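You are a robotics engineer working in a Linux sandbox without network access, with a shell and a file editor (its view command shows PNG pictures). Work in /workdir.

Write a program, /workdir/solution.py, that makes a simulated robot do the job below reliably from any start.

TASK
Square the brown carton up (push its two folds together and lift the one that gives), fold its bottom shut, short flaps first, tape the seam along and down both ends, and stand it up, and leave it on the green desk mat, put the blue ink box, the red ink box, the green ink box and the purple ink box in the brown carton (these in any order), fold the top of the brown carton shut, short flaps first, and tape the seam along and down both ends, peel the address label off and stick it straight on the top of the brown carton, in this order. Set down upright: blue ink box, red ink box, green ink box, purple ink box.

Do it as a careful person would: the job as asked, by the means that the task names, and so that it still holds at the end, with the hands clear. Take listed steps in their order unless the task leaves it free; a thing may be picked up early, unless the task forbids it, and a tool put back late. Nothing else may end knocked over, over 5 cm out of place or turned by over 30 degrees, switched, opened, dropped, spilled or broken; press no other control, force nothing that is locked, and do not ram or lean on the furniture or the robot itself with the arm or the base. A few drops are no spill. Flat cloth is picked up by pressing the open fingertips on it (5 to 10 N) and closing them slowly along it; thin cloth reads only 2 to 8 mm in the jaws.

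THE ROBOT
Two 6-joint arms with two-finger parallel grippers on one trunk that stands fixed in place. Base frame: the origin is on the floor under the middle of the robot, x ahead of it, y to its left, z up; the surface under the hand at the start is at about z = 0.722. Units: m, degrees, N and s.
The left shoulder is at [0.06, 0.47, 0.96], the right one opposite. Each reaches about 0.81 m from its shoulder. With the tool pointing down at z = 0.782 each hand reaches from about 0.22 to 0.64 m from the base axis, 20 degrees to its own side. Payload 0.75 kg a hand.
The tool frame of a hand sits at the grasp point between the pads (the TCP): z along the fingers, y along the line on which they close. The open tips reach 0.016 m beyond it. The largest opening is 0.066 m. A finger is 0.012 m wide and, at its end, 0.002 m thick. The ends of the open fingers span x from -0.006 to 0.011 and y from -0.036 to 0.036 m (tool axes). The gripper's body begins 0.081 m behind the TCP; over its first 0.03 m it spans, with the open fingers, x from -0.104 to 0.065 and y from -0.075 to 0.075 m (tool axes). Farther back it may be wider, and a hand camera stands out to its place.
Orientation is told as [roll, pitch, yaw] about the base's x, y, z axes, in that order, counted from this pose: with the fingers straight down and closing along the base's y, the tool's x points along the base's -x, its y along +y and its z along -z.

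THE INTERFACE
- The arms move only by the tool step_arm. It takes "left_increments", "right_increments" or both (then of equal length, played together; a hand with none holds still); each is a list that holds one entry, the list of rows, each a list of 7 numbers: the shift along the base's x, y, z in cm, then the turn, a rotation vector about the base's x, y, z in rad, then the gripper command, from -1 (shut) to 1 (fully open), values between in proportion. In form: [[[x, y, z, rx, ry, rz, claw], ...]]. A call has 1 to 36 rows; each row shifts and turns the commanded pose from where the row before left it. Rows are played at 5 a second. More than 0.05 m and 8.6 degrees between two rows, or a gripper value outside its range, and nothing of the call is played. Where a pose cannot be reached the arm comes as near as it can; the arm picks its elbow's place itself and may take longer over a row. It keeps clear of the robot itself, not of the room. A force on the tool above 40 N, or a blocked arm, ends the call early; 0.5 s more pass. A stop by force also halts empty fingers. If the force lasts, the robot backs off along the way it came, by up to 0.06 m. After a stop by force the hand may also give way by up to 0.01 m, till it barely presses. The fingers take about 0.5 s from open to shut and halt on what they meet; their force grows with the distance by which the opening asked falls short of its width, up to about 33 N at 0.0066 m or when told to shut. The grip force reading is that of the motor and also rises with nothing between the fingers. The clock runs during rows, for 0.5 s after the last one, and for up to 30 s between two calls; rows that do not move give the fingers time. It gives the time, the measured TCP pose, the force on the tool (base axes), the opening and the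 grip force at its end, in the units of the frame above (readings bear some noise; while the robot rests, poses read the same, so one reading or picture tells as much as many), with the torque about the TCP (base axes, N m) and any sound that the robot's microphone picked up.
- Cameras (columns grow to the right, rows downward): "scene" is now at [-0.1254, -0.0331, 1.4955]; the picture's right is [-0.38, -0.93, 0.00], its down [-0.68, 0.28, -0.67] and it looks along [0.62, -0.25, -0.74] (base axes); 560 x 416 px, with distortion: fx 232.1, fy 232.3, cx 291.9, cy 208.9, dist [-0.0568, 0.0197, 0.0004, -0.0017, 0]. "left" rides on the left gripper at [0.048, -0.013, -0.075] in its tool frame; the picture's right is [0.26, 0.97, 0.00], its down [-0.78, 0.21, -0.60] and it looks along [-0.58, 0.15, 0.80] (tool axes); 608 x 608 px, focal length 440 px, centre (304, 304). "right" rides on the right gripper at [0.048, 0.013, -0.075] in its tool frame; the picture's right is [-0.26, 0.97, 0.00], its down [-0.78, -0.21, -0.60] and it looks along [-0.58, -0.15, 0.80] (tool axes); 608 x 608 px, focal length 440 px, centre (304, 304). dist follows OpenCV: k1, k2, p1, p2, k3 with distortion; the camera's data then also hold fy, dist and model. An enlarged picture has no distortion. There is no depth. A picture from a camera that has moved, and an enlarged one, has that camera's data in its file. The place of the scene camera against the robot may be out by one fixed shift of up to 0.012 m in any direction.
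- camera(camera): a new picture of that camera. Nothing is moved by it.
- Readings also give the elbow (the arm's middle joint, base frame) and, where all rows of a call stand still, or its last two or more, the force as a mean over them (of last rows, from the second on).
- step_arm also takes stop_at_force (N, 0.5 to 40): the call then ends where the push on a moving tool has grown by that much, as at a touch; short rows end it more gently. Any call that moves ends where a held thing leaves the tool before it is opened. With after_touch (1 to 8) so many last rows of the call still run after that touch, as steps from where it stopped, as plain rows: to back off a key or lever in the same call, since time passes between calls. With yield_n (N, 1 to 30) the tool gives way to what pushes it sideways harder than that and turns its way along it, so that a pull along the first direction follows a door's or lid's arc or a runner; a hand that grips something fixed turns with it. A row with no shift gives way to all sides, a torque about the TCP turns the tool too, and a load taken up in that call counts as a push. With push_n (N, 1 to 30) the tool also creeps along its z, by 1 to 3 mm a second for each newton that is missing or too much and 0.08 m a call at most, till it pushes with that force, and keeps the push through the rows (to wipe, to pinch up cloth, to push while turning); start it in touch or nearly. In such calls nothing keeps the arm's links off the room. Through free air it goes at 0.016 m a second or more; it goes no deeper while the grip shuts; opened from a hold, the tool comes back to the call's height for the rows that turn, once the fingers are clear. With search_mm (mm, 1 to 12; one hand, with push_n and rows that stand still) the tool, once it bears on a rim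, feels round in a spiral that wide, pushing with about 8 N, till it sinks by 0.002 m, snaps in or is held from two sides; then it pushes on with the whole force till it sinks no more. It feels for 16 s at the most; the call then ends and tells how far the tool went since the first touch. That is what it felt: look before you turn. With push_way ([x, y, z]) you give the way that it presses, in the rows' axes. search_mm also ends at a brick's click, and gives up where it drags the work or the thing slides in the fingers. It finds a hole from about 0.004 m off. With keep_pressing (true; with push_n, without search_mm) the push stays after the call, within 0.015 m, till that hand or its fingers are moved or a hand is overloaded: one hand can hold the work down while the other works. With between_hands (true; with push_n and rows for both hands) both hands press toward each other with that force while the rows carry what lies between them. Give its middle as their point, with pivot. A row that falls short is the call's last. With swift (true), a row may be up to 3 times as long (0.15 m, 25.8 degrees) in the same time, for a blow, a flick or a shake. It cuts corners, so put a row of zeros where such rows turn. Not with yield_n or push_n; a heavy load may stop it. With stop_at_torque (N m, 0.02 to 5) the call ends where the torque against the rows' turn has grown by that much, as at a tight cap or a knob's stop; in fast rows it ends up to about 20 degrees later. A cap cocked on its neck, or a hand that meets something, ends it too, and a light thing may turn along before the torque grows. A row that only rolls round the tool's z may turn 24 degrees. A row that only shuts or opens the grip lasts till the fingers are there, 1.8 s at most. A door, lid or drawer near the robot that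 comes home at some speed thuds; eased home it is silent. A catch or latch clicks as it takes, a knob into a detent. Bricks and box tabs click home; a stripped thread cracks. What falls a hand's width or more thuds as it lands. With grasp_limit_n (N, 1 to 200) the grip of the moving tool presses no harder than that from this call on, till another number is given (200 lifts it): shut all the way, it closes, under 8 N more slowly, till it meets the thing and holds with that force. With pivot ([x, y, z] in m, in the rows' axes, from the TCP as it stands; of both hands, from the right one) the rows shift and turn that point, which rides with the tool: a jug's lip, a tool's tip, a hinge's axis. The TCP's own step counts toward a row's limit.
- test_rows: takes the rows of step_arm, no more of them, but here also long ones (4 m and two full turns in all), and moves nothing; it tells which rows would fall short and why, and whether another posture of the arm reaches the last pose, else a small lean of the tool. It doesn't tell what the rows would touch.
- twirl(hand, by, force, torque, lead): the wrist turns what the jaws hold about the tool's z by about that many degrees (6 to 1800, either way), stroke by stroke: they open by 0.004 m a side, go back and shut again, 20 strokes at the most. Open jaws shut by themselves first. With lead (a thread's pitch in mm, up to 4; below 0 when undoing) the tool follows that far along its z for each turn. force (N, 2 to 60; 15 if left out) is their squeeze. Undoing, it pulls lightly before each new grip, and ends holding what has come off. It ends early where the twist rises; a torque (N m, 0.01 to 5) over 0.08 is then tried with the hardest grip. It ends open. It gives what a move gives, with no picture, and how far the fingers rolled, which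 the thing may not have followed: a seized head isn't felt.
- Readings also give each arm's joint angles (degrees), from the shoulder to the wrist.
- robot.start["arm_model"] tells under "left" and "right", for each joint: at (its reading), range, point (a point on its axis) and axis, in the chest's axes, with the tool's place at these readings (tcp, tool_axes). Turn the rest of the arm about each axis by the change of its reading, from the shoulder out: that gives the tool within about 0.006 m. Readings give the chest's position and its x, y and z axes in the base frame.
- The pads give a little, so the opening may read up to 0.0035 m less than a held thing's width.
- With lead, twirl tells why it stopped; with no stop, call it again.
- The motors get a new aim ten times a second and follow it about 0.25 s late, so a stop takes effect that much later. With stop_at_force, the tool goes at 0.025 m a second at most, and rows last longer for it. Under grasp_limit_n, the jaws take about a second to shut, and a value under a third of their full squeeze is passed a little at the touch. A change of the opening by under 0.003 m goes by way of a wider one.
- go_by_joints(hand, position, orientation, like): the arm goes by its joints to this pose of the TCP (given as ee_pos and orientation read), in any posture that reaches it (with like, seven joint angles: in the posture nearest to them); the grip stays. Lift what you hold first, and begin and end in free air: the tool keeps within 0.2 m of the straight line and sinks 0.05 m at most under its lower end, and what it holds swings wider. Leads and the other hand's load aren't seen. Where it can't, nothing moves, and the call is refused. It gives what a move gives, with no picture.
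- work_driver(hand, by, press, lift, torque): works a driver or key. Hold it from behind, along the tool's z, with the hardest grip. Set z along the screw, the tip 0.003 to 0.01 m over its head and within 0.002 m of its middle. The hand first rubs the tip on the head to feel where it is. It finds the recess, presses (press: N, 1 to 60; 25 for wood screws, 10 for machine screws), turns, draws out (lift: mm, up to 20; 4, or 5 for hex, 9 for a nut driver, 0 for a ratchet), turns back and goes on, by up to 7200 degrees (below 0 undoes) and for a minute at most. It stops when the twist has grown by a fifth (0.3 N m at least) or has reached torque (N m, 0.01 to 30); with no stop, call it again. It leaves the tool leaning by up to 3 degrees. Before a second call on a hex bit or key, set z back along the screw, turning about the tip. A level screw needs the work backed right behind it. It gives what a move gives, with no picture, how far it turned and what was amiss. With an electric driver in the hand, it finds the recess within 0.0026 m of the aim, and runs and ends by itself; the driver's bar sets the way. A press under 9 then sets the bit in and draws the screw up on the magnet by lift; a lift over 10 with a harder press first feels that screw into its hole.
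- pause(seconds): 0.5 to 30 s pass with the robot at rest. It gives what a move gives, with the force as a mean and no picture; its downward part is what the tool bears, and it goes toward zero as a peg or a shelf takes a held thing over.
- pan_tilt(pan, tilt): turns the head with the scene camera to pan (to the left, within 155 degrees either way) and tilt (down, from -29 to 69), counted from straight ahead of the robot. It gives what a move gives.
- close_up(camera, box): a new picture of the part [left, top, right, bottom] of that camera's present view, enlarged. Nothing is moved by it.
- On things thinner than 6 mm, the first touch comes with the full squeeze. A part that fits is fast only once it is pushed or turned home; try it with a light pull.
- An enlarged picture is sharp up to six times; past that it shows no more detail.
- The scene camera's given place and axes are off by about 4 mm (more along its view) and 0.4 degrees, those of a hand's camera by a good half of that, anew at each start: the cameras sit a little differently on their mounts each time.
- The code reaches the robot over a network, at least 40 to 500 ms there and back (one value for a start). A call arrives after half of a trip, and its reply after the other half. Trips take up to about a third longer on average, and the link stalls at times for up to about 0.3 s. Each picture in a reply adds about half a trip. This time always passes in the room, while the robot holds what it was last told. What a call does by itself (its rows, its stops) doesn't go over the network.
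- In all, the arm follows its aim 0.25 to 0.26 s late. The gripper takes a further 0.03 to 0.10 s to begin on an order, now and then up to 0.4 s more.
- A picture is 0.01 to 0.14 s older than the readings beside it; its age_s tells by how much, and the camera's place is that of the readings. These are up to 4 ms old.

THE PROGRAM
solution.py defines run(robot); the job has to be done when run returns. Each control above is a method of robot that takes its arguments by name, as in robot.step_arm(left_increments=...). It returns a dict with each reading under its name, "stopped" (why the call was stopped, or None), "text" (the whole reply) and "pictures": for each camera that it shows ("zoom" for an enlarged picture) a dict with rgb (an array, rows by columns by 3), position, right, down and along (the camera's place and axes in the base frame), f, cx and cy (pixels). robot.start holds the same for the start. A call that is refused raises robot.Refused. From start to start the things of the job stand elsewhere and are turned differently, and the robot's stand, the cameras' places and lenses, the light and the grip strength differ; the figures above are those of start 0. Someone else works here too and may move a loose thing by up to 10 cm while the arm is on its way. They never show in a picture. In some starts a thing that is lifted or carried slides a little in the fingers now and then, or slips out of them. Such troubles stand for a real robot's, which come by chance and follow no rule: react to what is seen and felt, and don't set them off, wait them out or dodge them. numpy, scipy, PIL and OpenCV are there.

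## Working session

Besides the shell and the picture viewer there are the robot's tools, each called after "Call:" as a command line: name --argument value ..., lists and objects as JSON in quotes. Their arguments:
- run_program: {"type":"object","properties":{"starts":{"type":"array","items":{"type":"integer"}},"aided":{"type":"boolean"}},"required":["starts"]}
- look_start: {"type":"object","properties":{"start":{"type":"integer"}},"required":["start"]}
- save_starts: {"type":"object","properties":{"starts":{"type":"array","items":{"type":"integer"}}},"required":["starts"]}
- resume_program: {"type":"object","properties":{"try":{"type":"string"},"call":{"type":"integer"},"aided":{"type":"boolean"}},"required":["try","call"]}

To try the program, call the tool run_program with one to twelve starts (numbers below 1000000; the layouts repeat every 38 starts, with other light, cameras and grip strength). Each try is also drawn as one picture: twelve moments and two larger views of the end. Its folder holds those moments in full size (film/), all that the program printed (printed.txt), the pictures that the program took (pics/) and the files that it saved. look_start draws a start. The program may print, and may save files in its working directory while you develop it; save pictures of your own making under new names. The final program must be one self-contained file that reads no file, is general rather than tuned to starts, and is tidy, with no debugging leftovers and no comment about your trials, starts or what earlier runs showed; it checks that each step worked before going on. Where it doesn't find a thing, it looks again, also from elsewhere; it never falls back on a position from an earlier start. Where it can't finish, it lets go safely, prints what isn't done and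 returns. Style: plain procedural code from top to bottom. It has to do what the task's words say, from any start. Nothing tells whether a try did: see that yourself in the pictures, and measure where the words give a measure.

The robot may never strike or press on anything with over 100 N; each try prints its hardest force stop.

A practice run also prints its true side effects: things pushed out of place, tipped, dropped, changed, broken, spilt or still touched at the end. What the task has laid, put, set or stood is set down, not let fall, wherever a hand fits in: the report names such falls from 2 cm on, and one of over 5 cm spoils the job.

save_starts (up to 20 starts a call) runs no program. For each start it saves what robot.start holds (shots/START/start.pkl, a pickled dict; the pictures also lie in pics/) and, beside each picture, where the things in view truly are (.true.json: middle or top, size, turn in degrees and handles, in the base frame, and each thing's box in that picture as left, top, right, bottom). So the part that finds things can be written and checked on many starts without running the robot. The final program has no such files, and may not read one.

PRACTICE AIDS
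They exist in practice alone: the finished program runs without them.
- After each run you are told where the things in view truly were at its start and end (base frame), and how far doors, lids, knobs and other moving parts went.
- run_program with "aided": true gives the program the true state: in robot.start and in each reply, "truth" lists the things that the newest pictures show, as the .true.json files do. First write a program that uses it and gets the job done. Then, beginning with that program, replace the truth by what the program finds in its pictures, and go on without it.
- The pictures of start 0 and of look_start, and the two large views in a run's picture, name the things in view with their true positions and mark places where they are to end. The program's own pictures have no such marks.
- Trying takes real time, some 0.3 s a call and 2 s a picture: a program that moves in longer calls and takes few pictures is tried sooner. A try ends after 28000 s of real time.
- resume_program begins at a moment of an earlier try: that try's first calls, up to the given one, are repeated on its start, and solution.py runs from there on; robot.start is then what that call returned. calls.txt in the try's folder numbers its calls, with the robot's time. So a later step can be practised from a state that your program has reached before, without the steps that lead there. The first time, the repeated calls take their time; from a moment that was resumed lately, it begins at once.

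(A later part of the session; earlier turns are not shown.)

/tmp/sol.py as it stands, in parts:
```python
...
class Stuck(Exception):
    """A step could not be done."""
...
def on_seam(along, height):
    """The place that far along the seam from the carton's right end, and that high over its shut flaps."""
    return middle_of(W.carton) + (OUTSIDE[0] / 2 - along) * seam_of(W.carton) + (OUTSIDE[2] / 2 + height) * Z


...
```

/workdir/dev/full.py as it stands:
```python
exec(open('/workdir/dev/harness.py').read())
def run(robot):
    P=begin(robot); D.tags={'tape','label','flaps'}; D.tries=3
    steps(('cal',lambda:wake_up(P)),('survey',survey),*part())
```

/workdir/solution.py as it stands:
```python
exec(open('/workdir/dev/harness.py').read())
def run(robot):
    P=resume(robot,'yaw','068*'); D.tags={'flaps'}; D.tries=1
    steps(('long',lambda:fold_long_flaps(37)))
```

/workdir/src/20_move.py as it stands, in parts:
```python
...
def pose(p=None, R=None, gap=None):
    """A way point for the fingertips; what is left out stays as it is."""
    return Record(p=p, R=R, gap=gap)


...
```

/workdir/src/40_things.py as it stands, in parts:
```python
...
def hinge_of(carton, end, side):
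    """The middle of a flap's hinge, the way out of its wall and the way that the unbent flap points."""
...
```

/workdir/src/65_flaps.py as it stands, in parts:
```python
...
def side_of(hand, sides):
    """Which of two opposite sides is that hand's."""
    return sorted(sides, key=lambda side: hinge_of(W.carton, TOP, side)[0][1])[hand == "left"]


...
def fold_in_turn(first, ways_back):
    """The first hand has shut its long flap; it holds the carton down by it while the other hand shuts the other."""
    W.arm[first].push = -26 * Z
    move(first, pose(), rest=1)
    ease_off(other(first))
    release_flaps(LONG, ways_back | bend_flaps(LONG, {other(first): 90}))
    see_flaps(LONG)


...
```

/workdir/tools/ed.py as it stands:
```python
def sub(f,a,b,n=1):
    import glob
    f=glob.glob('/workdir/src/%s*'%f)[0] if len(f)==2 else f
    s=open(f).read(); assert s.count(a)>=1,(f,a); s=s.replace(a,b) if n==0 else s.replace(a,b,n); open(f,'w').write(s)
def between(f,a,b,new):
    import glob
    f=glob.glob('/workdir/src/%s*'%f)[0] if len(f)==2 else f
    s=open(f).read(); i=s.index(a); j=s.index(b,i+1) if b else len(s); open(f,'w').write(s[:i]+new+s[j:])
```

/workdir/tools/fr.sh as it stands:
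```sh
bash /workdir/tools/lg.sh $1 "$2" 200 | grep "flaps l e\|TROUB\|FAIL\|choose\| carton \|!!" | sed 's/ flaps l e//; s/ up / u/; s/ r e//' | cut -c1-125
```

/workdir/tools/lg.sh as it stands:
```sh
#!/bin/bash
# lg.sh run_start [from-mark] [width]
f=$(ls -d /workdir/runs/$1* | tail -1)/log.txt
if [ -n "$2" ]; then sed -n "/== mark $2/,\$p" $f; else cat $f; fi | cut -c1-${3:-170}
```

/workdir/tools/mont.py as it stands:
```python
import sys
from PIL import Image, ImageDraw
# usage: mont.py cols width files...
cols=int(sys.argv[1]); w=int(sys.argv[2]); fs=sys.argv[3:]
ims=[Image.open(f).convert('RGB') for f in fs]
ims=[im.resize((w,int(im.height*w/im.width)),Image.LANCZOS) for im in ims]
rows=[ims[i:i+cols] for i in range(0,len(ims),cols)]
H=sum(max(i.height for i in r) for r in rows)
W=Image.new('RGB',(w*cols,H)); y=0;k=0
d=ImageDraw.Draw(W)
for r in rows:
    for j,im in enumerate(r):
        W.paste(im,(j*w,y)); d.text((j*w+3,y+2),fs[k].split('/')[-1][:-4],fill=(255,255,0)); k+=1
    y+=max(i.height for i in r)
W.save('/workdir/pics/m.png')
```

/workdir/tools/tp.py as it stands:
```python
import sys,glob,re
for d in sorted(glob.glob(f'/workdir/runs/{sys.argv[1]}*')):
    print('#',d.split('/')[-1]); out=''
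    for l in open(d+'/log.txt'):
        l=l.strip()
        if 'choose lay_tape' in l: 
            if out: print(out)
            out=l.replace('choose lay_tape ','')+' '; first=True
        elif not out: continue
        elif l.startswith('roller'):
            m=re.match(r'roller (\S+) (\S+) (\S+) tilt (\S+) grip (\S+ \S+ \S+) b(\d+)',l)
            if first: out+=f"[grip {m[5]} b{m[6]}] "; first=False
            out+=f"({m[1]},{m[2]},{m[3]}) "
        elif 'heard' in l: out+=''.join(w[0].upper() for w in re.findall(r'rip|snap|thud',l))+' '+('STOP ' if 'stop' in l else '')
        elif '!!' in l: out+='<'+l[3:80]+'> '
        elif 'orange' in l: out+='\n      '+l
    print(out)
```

```bash
cd /workdir; bash tools/fr.sh 070 | awk 'NR>6 && (NR<16 || NR%2==0) || /carton/'
```

```text
225 carton 408 -121 -32 err -1 0 -1 y1.1 t0 skew 88/89 flaps 93 0 96 0 / 87 0 86 0 (- 2 - 0) q 87 3 0 x1
236 11 6 5 F -3 14 2 | 1 -3 -2 F -8 -8 3 | 412 -118 848 y-34 u0 0 -90 s87.7 87 4 86 18
237 3 2 1 F -1 13 1 | 1 -2 -2 F -10 -9 4 | 412 -118 848 y-34 u0 0 -90 s89.4 87 5 86 38
238 3 3 -1 F -4 15 3 | 1 -2 -2 F -10 -10 4 | 412 -118 848 y-34 u0 0 -90 s89.5 87 5 86 48
239 3 3 -3 F -5 16 2 | 2 -2 -2 F -8 -9 3 | 412 -117 848 y-33 u0 0 -90 s89.5 88 5 87 59
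240 4 4 -3 F -5 15 4 | 2 -2 -2 F -7 -9 2 | 412 -117 848 y-33 u0 0 -90 s89.5 88 5 88 67
241 5 6 -3 F -4 11 6 | 1 -2 -2 F -7 -9 2 | 412 -117 848 y-34 u0 0 -90 s89.5 89 5 89 76
242 5 6 -4 F -7 13 6 | 2 -2 -2 F -6 -8 2 | 412 -117 848 y-34 u0 0 -90 s89.5 89 5 89 85
243 -4 -2 -1 F -9 9 6 | 0 0 -2 F -6 -5 1 | 411 -114 848 y-34 u0 0 -90 s88.6 90 2 90 90
244 -2 -3 5 F -2 2 8 | 1 1 -2 F -6 -3 2 | 411 -114 848 y-34 u0 0 -90 s88.6 90 2 90 90
246 -2 -3 5 F -2 2 8 | 1 1 -2 F -5 -4 2 | 411 -114 848 y-34 u0 0 -90 s88.6 90 2 90 90
253 0 -2 5 F 0 -1 20 | 0 0 0 F -4 -3 -1 | 412 -114 848 y-34 u0 0 -90 s88.6 90 1 90 90
255 1 -1 5 F -1 1 21 | 1 -2 0 F -7 -6 0 | 412 -113 848 y-34 u0 0 -90 s88.5 90 4 90 90
257 6 2 3 F 0 2 20 | 1 -1 1 F -6 -8 4 | 418 -104 847 y-34 u0 0 -90 s88.5 90 10 90 90
259 9 5 2 F -1 6 20 | 3 -1 2 F -6 -8 10 | 420 -101 847 y-34 u0 0 -90 s88.5 91 26 91 90
261 8 4 4 F 0 3 22 | 4 1 4 F -2 -5 11 | 419 -102 847 y-34 u0 0 -90 s88.5 92 51 91 90
263 3 0 4 F -1 1 20 | 2 -2 -1 F -4 -5 10 | 416 -108 848 y-34 u0 0 -90 s88.5 92 90 91 90
269 carton 418 -109 -33 err 3 -3 -1 y0.1 t0 skew 88/88 flaps 93 53 96 49 / 88 53 88 53 (- -1 - 2) q 93 3 1 x1
```

```bash
cd /workdir && PYTHONPATH=tools python3 - <<'E'
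from ed import *
sub('65','''    W.arm[first].push = -26 * Z''','''    W.arm[first].push = -26 * Z - 3 * hinge_of(W.carton, TOP, side_of(first, LONG))[1]''')
E
python3 tools/tp.py 068 | cut -c1-210; sed -n '/^def shows_tape/,$p' src/70_tape.py; python3 tools/mont.py 4 320 $(for s in 76 80 102; do ls -v runs/068_start$s/s*_.png | awk -F_ -v n=$(grep "mark tape2" runs/068_start$s/log.txt | cut -d' ' -f5) '$3>n' | head -1; done) $(ls -v runs/068_start91/s*label.png | tail -1) $(ls -v runs/068_start95/s*.png | tail -5 | head -4)
```

```text
# 068_start102
303 r(-5,55) r1.00 0s 
      307 orange aside -7 q 0.82[grip -45 -18 -16 b51] (-9,-9,-66) RR (-8,-10,-8) R (14,-6,13) R (31,-4,13) R (47,-5,14) (48,-5,14) RRRRR RR (197,-3,12) R R (225,-3,-26) R (225,-5,-64) S 
      354 orange 28 23
      354 orange 63 63 60 61 62 61 58 57 59 56 56 54 56 55
      354 orange 21 15
809 r(-5,55) r1.00 0s 
      813 orange aside 2 q 0.70R [grip -48 -18 -21 b48] (-12,-7,-65) SRR (-11,-8,-11) R (11,1,11) R (28,5,11) R (44,7,11) (45,8,11) RRR RRR (193,7,9) R (223,13,-29) RSR (224,18,-68) S 
      863 orange 20 23
      863 orange 63 62 64 57 60 60 58 59 58 57 55 55 55 54
      863 orange 41 39
# 068_start105

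# 068_start109

# 068_start63

# 068_start76
301 r(-5,55) r1.00 0s 
      304 orange aside -2 q 0.83[grip -46 -17 -20 b50] (-7,-9,-65) RR (-8,-8,-10) R (11,-3,13) R (31,-2,14) R (47,-2,14) (50,-1,14) RRRRR RRR (194,1,12) R (224,-1,-25) R (224,-3,-65) S 
      352 orange 25 20
      352 orange 58 58 60 59 62 61 59 59 59 59 57 57 54 56
      352 orange 27 23
824 r(-5,55) r1.00 0s 
      827 orange aside -5 q 0.70R [grip -46 -18 -19 b50] (-11,-8,-64) SRR (-12,-6,-9) R (14,-1,11) R (32,0,11) R (47,3,11) (47,2,11) RRRR RRR (194,6,9) R (222,-3,-25) RSR (223,-2,-65) S 
      876 orange 24 24
      876 orange 63 58 60 58 58 59 58 57 59 57 57 56 56 54
      876 orange 63 65
# 068_start77

# 068_start78

# 068_start80
437 r(-5,55) r1.00 0s 
      440 orange aside -9 q 0.81[grip -44 -17 -19 b49] (-10,-3,-61) RR (-11,-1,-6) R (12,2,13) R (32,3,14) R (42,6,13) (46,5,14) RRR RR (198,4,12) R R (225,9,-24) R (225,6,-63) S 
      490 orange 29 26
      490 orange 65 64 62 63 61 62 58 60 58 59 58 55 56 56
      490 orange 34 25
986 r(-5,55) r1.00 0s 
      989 orange aside -1 q 0.66R [grip -45 -17 -23 b47] (-11,-1,-62) SRR (-12,0,-8) R (11,6,11) R (29,6,11) R (46,11,12) (50,13,12) RRRR RRR (200,11,9) R (225,40,-26) S (229,52,-59) 
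      1040 orange 23 32
      1040 orange 66 63 63 61 61 61 60 59 61 58 57 54 55 53
      1040 orange 32 8
# 068_start84

# 068_start87
386 r(-5,55) r1.00 0s 
      391 orange aside -10 q 0.90[grip -45 -17 -17 b51] (-10,-9,-65) RR (-10,-9,-10) R (15,-7,13) R (35,-4,14) R (48,-4,13) (50,-3,14) RRRR RR (200,-1,9) R R (226,-3,-25) R (224,-1,-63) S 
      440 orange 14 12
      440 orange 62 62 62 61 61 61 60 58 59 57 57 56 56 53
      440 orange 52 49<936 step_arm stopped in row 2 (left hand): the arm was blocked; the commanded> 
# 068_start91
328 r(-5,55) r1.00 0s 
      331 orange aside -6 q 0.75[grip -43 -18 -21 b49] (-10,-3,-62) RR (-10,-3,-7) R (15,0,13) R (32,1,13) R (49,2,13) (50,2,13) RRRR RR (194,2,12) R (223,0,-28) R (224,0,-65) S 
      378 orange 27 24
      378 orange 64 61 63 63 61 63 62 60 60 59 58 57 57 57
      378 orange 32 32
837 r(-5,55) r1.00 0s 
      840 orange aside -11 q 0.79R [grip -41 -18 -18 b51] (-11,-7,-57) RR (-1,-16,8) (15,0,10) (32,3,10) R (51,2,11) (52,2,11) RRRRR RR (201,0,9) R (222,1,-21) RSR (222,0,-61) S 
      889 orange 17 23
      889 orange 65 60 60 59 61 61 61 61 59 60 59 58 58 56
      889 orange 57 59
# 068_start95
533 r(-5,55) r1.00 0s 
      536 orange aside -4 q 0.84[grip -45 -19 -20 b49] (-11,-3,-65) RR (-10,-4,-4) R (10,5,13) R (30,8,14) R (45,9,14) (46,9,14) RRRR R (193,12,11) SR (227,20,-35) S (226,19,-74) 
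      588 orange 26 23
      588 orange 66 63 64 65 64 64 63 62 61 60 60 61 -2 0
      588 orange 35 31
def shows_tape(view, places, margin):
    """Whether there is tape, which is more orange than the card beside it, at all these places of the seam."""
    across = np.cross(Z, seam_of(W.carton))
    points = np.array([[on_seam(*place) + side * across for side in (-0.048, -0.008, 0.008, 0.048)] for place in places])
    orange = sample(cv2.blur(view.hue[..., 0] - view.hue[..., 1], (5, 5)), project(view, points))
    debug("orange", I(100 * (orange[:, 1:3].min(1) - orange[:, ::3].mean(1))))
    return (orange[:, 1:3].min(1) > orange[:, ::3].mean(1) + margin).all()


def is_taped():
    """Look at the seam and the left end from the head, and at the right end from the right hand."""
    def path_of(hand, swing, lean, roll):
        R = leaning(yaw_of(-seam_of(W.carton)) - swing, lean, roll)
        return [pose(looking_at(hand, on_seam(0, -0.02), R, 0.24) + 0.02 * Z, R, OPEN)]

    choices = [(swing, *stance) for swing in (25, 40, 55) for stance in ((10, 0), (0, 0), (70, 180), (60, 180))]
    get_ready("look at the tape", path_of, {"right": choices}, lambda: see_carton(LONG), move_inks=False)
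    view, depths = look(W.carton.p, 0.18), (-0.012, -0.027)
    return (shows_tape(hand_look("right"), [(0, depth) for depth in depths], 0.035)
            & shows_tape(view, [(along, 0) for along in np.linspace(0.013, 0.195, 14)], 0.15)
            & shows_tape(view, [(OUTSIDE[0], depth) for depth in depths], 0.045))


def tape_seam():
    hold_flaps_shut()
    take_gun()
    lay_tape()
    ease_off("right")
    ease_off("left")
    park("left")
    put_gun_back()
    if not is_taped():
        raise Stuck("the tape does not cover the whole seam")
```

View /workdir/pics/m.png

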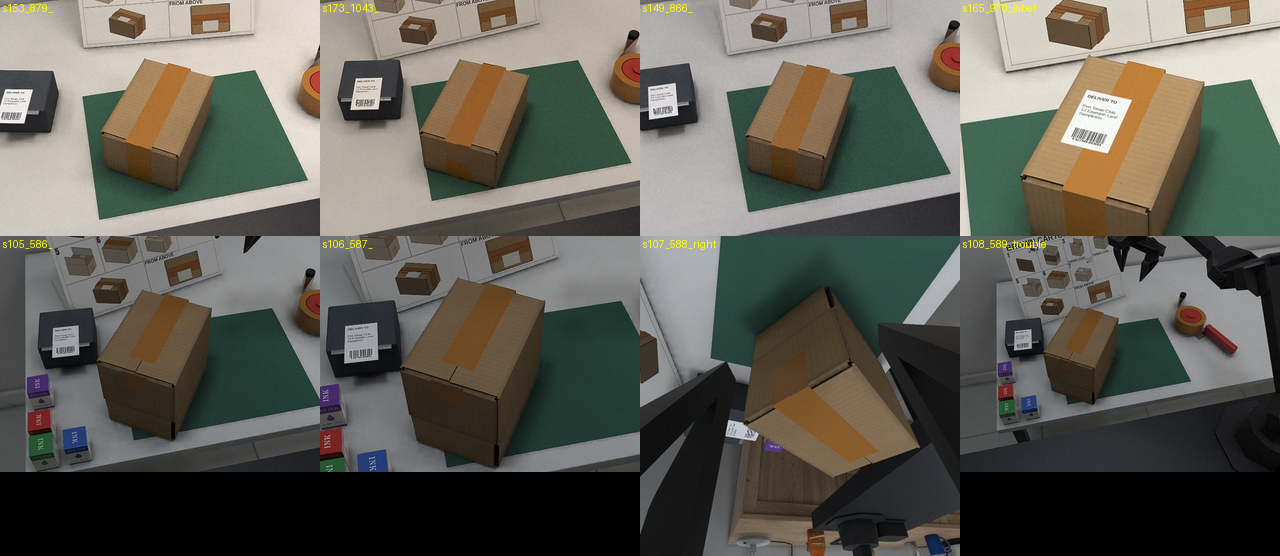

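```bash
cd /workdir && sed -n '/^def sight_roller/,/^def shows_tape/p' src/70_tape.py | grep -v '^$'; awk '$1>=1003 && $1<=1026 || /roller/ && n>=1003 && n<=1026 {print} $1+0>0{n=$1}' runs/068_start80/log.txt | cut -c1-135 | tail -16; python3 tools/mont.py 4 320 $(ls -v runs/068_start80/s*tape.png | tail -4)
```

```text
def sight_roller():
    """The gun sits a little differently in each grip: see from its roll of tape how far to the side the roller is."""
    p, R = where("right")
    hub, axle = p + R @ GUN_HOLD.T @ (ROLL - GUN_GRIP), R @ GUN_HOLD[2]
    view = look(hub, 0.12)
    up, asides = unit(np.cross(axle, view.p - hub)), np.arange(-60, 61) / 1000
    front = np.array([hub + 0.054 * turn(axle, angle) @ np.cross(up, axle) for angle in range(-16, 17)])
    tape = sample((view.kind == TAPE).astype(np.float32), project(view, front[:, None] + asides[:, None] * axle))
    score = np.correlate(tape.mean(0), np.repeat([-3, 1, -3], [8, 49, 8]) / 49, "same")
    aside = 1.55 * np.average(asides, weights=np.maximum(score - score.max() + 0.1, 0))
    debug("orange", f"aside {1000 * aside:.0f} q {score.max():.2f}")
    if score.max() < 0.3 or abs(aside) > 0.035:
        raise Stuck("the tape gun sits askew in the hand")
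    W.arm["right"].load.contact = (ROLLER + (aside + 0.008) * Z - GUN_GRIP) @ GUN_HOLD
def feel_roller():
    """With the roller on the carton's top, note how far it stands out from the hand."""
    arm = W.arm["right"]
    arm.load.contact = arm.load.contact + (where("right")[0][2] - arm.p[2] - 0.002) * GUN_HOLD[0]
def roll_tape(path, push):
    """Press the roller on and roll it along the path."""
    beyond = bear_on("right", path[0], push)
    debug("tape")
    went = len(path) == 1 or move("right", *(pose(aim.p + beyond, aim.R) for aim in path[1:]), speed=0.03, spin_speed=15, rest=1)
    if len(path) > 1: debug("tape")
    if not (went and holds_gun()):
        raise Stuck("the tape gun does not roll")
def hold_flaps_shut():
    """Press both long flaps flat with the left hand's open fingers, one on either side of the seam."""
    def path_of(hand, lean, roll):
        R = leaning(yaw_of(seam_of(W.carton)), lean, roll)
        return [pose(on_seam(0.1, height), R, OPEN) for height in (0.08, 0.055, 0.005)]
    choices = [(lean, roll) for roll in (0, 180) for lean in (50, 44, 57)]
    _, near, down = get_ready("hold the flaps", path_of, {"left": choices}, lambda: see_carton(LONG), ignore=CARTON)["left"]
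    move("left", near)
    settle("left")
    bear_on("left", down, -32 * Z)
    W.carton.flaps[upper_end(W.carton)] = 90
    know_carton(W.carton)
    debug("tape")
def hold_carton_down():
    """Press on the middle of the carton's top from its far side with the left hand."""
    def path_of(hand, across, along, swing, lean):
        R, p = leaning(yaw_of(seam_of(W.carton)) - swing, lean), on_seam(along, 0.005)
        p = p + across * np.cross(Z, seam_of(W.carton))
        return [pose(p + 0.04 * Z - 0.1 * R[:, 2], R, 0.0), pose(p + 0.02 * Z), pose(p)]
    choices = list(product((0.015, 0.045), (0.11, 0.09, 0.07), (70, 60, 80, 52, 44), (58, 52, 65)))
    _, near, down = get_ready("hold the carton", path_of, {"left": choices}, lambda: None, CARTON, move_inks=False)["left"]
    move("left", near)
    bear_on("left", down, -28 * Z)
def tape_strokes(first, last):
    """The gun's strokes, with these tilts at the two ends: each has its way through the air and its way on the card."""
    r, end = ROLLER_RADIUS, OUTSIDE[0] + ROLLER_RADIUS
    strokes = [([(-0.03, 0.02, first + 15), (-0.03, -0.062, first)], [(0.017 - r, -0.062, first), (0.017 - r, -0.006, first)]),
               ([(-0.018, -0.004, first), (-0.015, 0.027, first + 5), (0.018, 0.027, first + 5)], [(0.018, r, first + 5)]),
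               ([(0.014, 0.028, first + 5), (0.034, 0.028, 0)], [(0.034, r, 0), (0.055, r, 0)]),
               ([], [(0.055, r, 0), (0.1, r, 5), (0.15, r, 20), (0.201, r, last)]),
               ([(end + 0.008, 0.022, last), (end + 0.008, -0.013, last)], [(end - 0.01, -0.013, last), (end - 0.01, -0.05, last)])]
    return [[[roller_at(*place) for place in part] for part in stroke] for stroke in strokes]
def lay_tape():
    """Roll the tape up the carton's right end, over the edge, along the seam and down the left end."""
    def path_of(hand, *tilts):
        return [aim for stroke in tape_strokes(*tilts) for part in stroke for aim in part]
    choices = [(first, last) for last in (55, 50, 62) for first in (-5, 1, 6)]
    ways = choose(path_of, {"right": choices}, CARTON, ["arm"], False)
    if not ways:
        raise Stuck("the tape gun does not reach the seam")
    go_to_start(ways)
    sight_roller()
    along = seam_of(W.carton)
    for number, push in enumerate([-7 * along, -11 * Z, -11 * Z, -11 * Z, 7 * along]):
        if number == 3:  # From here on the tape holds the flaps shut.
            feel_roller()
            ease_off("left")
            park("left")
        if number == 4:
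            hold_carton_down()
        through_air, on_card = tape_strokes(*ways["right"].choice)[number]
        if through_air:
            relax("right")
            move("right", *through_air, speed=0.05)
        if number == 0:
            settle("right")
        roll_tape(on_card, push)
def shows_tape(view, places, margin):
1004 tape l e -1 0 0 F 0 1 24 | r e 2 -5 0 F 10 3 5 | 441 -155 779 y-32 up 0 0 90 s88.5 90 90 90 90
1008 bear 0 0 0
   roller 50 13 12 tilt 1 grip -45 -17 -23 b45 tw-0 gap 21.9/33N
1009 tape l e 0 0 1 F 6 0 2 | r e 0 -4 -1 F -1 0 -3 | 441 -155 779 y-32 up 0 0 90 s88.5 90 90 90 90
   roller 200 11 9 tilt 56 grip -44 -15 -24 b44 tw3 gap 22.2/33N
1012 tape l e -1 0 0 F 4 1 1 | r e 4 -1 -4 F 1 -8 2 | 441 -155 779 y-32 up 0 0 90 s88.4 90 90 90 90
1012 choose hold_carton_down l(0.045,0.11,60,58) r1.00 0s
1015 bear 0 0 0
1019 bear 13 -8 0
   roller 225 40 -26 tilt 46 grip -47 -13 -26 b33 tw-9 gap 23.6/33N
1020 tape l e 2 0 1 F -1 2 23 | r e 2 1 3 F -4 14 -6 | 441 -155 779 y-32 up 0 0 90 s88.4 90 90 90 90
   roller 229 52 -59 tilt 46 grip -47 -13 -26 b29 tw-10 gap 23.8/33N
1022 tape l e 2 0 1 F -1 2 23 | r e 2 1 5 F -8 5 1 | 441 -155 779 y-32 up 0 0 90 s88.4 90 90 90 90
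```

View /workdir/pics/m.png

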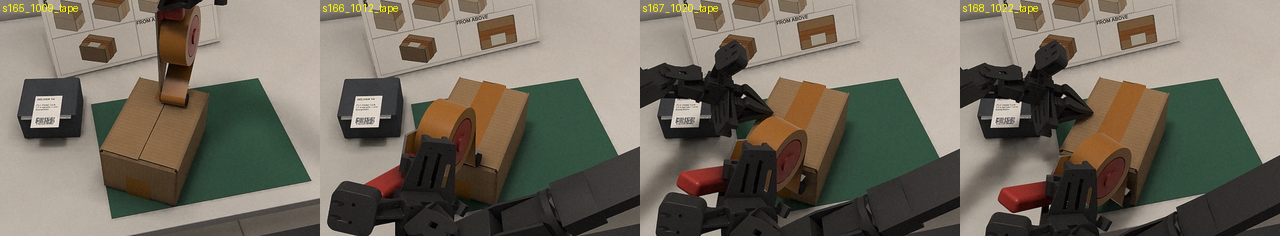

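```bash
cd /workdir && sed -n '1,/^def sight_roller/p' src/70_tape.py | grep -v '^$'
```

```text
# ---------------------------------------------------------------- taping
# The fingertips' place and the tool's axes in the gun's axes: the lifted gun swings until its handle rests on the hand.
GUN_GRIP, GUN_HOLD = np.array([-0.046, -0.018, -0.02]), leaning(0, 48.5, 180)
ROLLER_RADIUS = 0.012
def path_to_gun(hand, lean, swing):
    R, p = W.gun.R @ leaning(swing, lean, 180), W.gun.p + W.gun.R @ (GUN_GRIP + 0.001 * Z)
    return [pose(p + 0.085 * Z, R, 0.055), pose(p + 0.045 * Z, R), pose(p)]
def holds_gun():
    return 0.015 < jaw_gap("right") < 0.032
def seat_gun():
    """Lift the gun in a light grip, so that it swings until its handle rests on the hand; then grip it hard."""
    shift("right", 0.17 * Z, speed=0.05)
    set_jaws("right", 0.0, grasp_limit_n=200)
    debug("gun")
def take_gun():
    choices = [(lean, swing) for swing in (0, 5, -5, 10, -10) for lean in (22, 12, 32, 0)]
    for _ in range(3):
        above, near, down = get_ready("take the tape gun", path_to_gun, {"right": choices},
                                      lambda: see_gun(W.gun.p), ["desk"], ["gun"], False)["right"]
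        move("right", near)
        settle("right")
        if move("right", down, speed=0.05, rest=1):
            set_jaws("right", 0.0, rest=5, grasp_limit_n=14)
            if holds_gun():
                balls = np.array([(*(ROLL + 0.027 * heading(yaw)), 0.033) for yaw in range(0, 360, 60)]
                                 + [(0.115, -0.033, 0, 0.036), (-0.09, -0.017, 0, 0.02), (-0.14, -0.017, 0, 0.02)])
                balls[:, :3] = (balls[:, :3] - GUN_GRIP) @ GUN_HOLD
                W.arm["right"].load = Record(name="gun", mass=0.4, centre=(0.03 * X - GUN_GRIP) @ GUN_HOLD, balls=balls,
                                             contact=(ROLLER + 0.008 * Z - GUN_GRIP) @ GUN_HOLD)
                del W.blocks["gun"]
                if W.gun_left and dist(W.gun.p, W.gun_left.p) > 0.02:  # Someone has given it another place.
                    W.gun_home = W.gun
                W.gun_left = None
                return seat_gun()
            set_jaws("right", above.gap)
        move("right", above)
    raise Stuck("the tape gun cannot be gripped")
def put_gun_back():
    """Stand the gun on its nose and lower the handle, which turns in the fingers."""
    def path_of(hand, lean, swing):
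        down = path_to_gun(hand, lean, swing)
        ahead, slopes = W.gun.R @ heading(swing), np.linspace(48 - lean, 3, 6)
        arc = [down[2].p + 0.19 * ((1 - cos(slope)) * ahead + sin(slope) * Z) for slope in slopes]
        return [pose(p, down[0].R, 0.0) for p in (arc[0] + 0.06 * Z, *arc, down[2].p + 0.002 * Z)]
    W.gun = W.gun_home
    choices = [(lean, swing) for swing in (0, 7, -7, 14, -14) for lean in (32, 22, 12, 0)]
    ways = choose(path_of, {"right": choices}, ["desk"], move_inks=False)
    if not ways:
        raise Stuck("the tape gun cannot be put back")
    go_to_start(ways)
    move("right", *path_of("right", *ways["right"].choice), speed=0.04, rest=1)
    debug("gun")
    W.arm["right"].load = None
    move("right", pose(gap=0.022), pose(gap=0.03), pose(gap=0.055), rest=2)
    shift("right", 0.085 * Z)
    know_gun(W.gun)
    see_gun(W.gun.p)
    W.gun_left = W.gun
def on_seam(along, height):
    """The place that far along the seam from the carton's right end, and that high over its shut flaps."""
    return middle_of(W.carton) + (OUTSIDE[0] / 2 - along) * seam_of(W.carton) + (OUTSIDE[2] / 2 + height) * Z
def roller_at(along, height, tilt):
    """The hand's pose with the middle of the gun's roller there, and the handle tilted forward."""
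    forward = -seam_of(W.carton)
    gun = turn(np.cross(Z, forward), tilt) @ np.column_stack([-Z, -forward, np.cross(Z, forward)])
    return pose(on_seam(along, height) - gun @ GUN_HOLD @ W.arm["right"].load.contact, gun @ GUN_HOLD, 0.0)
def sight_roller():
```

```bash
cd /workdir && PYTHONPATH=tools python3 - <<'E'
from ed import *
sub('70','''    return pose(on_seam(along, height) - gun''','''    creep = (0.003 if along < 0.01 else -0.0035) * gun[:, 2]  # Pressed down, the gun turns a little in the fingers.
    return pose(on_seam(along, height) + creep - gun''')
sub('70','(-0.012, -0.027)','(-0.012, -0.032)')
E
cp dev/full.py solution.py; sed -i 's/D.tries=3/D.tries=4/' solution.py dev/full.py; python3 tools/dry.py 3 34 | cut -c1-200; cat > tools/ov.sh <<'E'
for d in /workdir/runs/$1_*; do echo "$(basename $d): $(grep '== mark' $d/log.txt | awk '{printf "%s:%s ",$3,$5; t=$7} END{print "@" int(t)}')"; grep -E "^(TROUBLE|FAIL)" $d/log.txt | sed "s/Stuck(//; s/', '/ /g" | cut -c1-170 | awk '!/^FAIL/ || n<4 {print} {n++}'; grep -E "!!.*(stopped|REFUSED)" $d/log.txt | cut -c1-90 | head -3; done; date
E
```

```text
3 1511
34 1764
```

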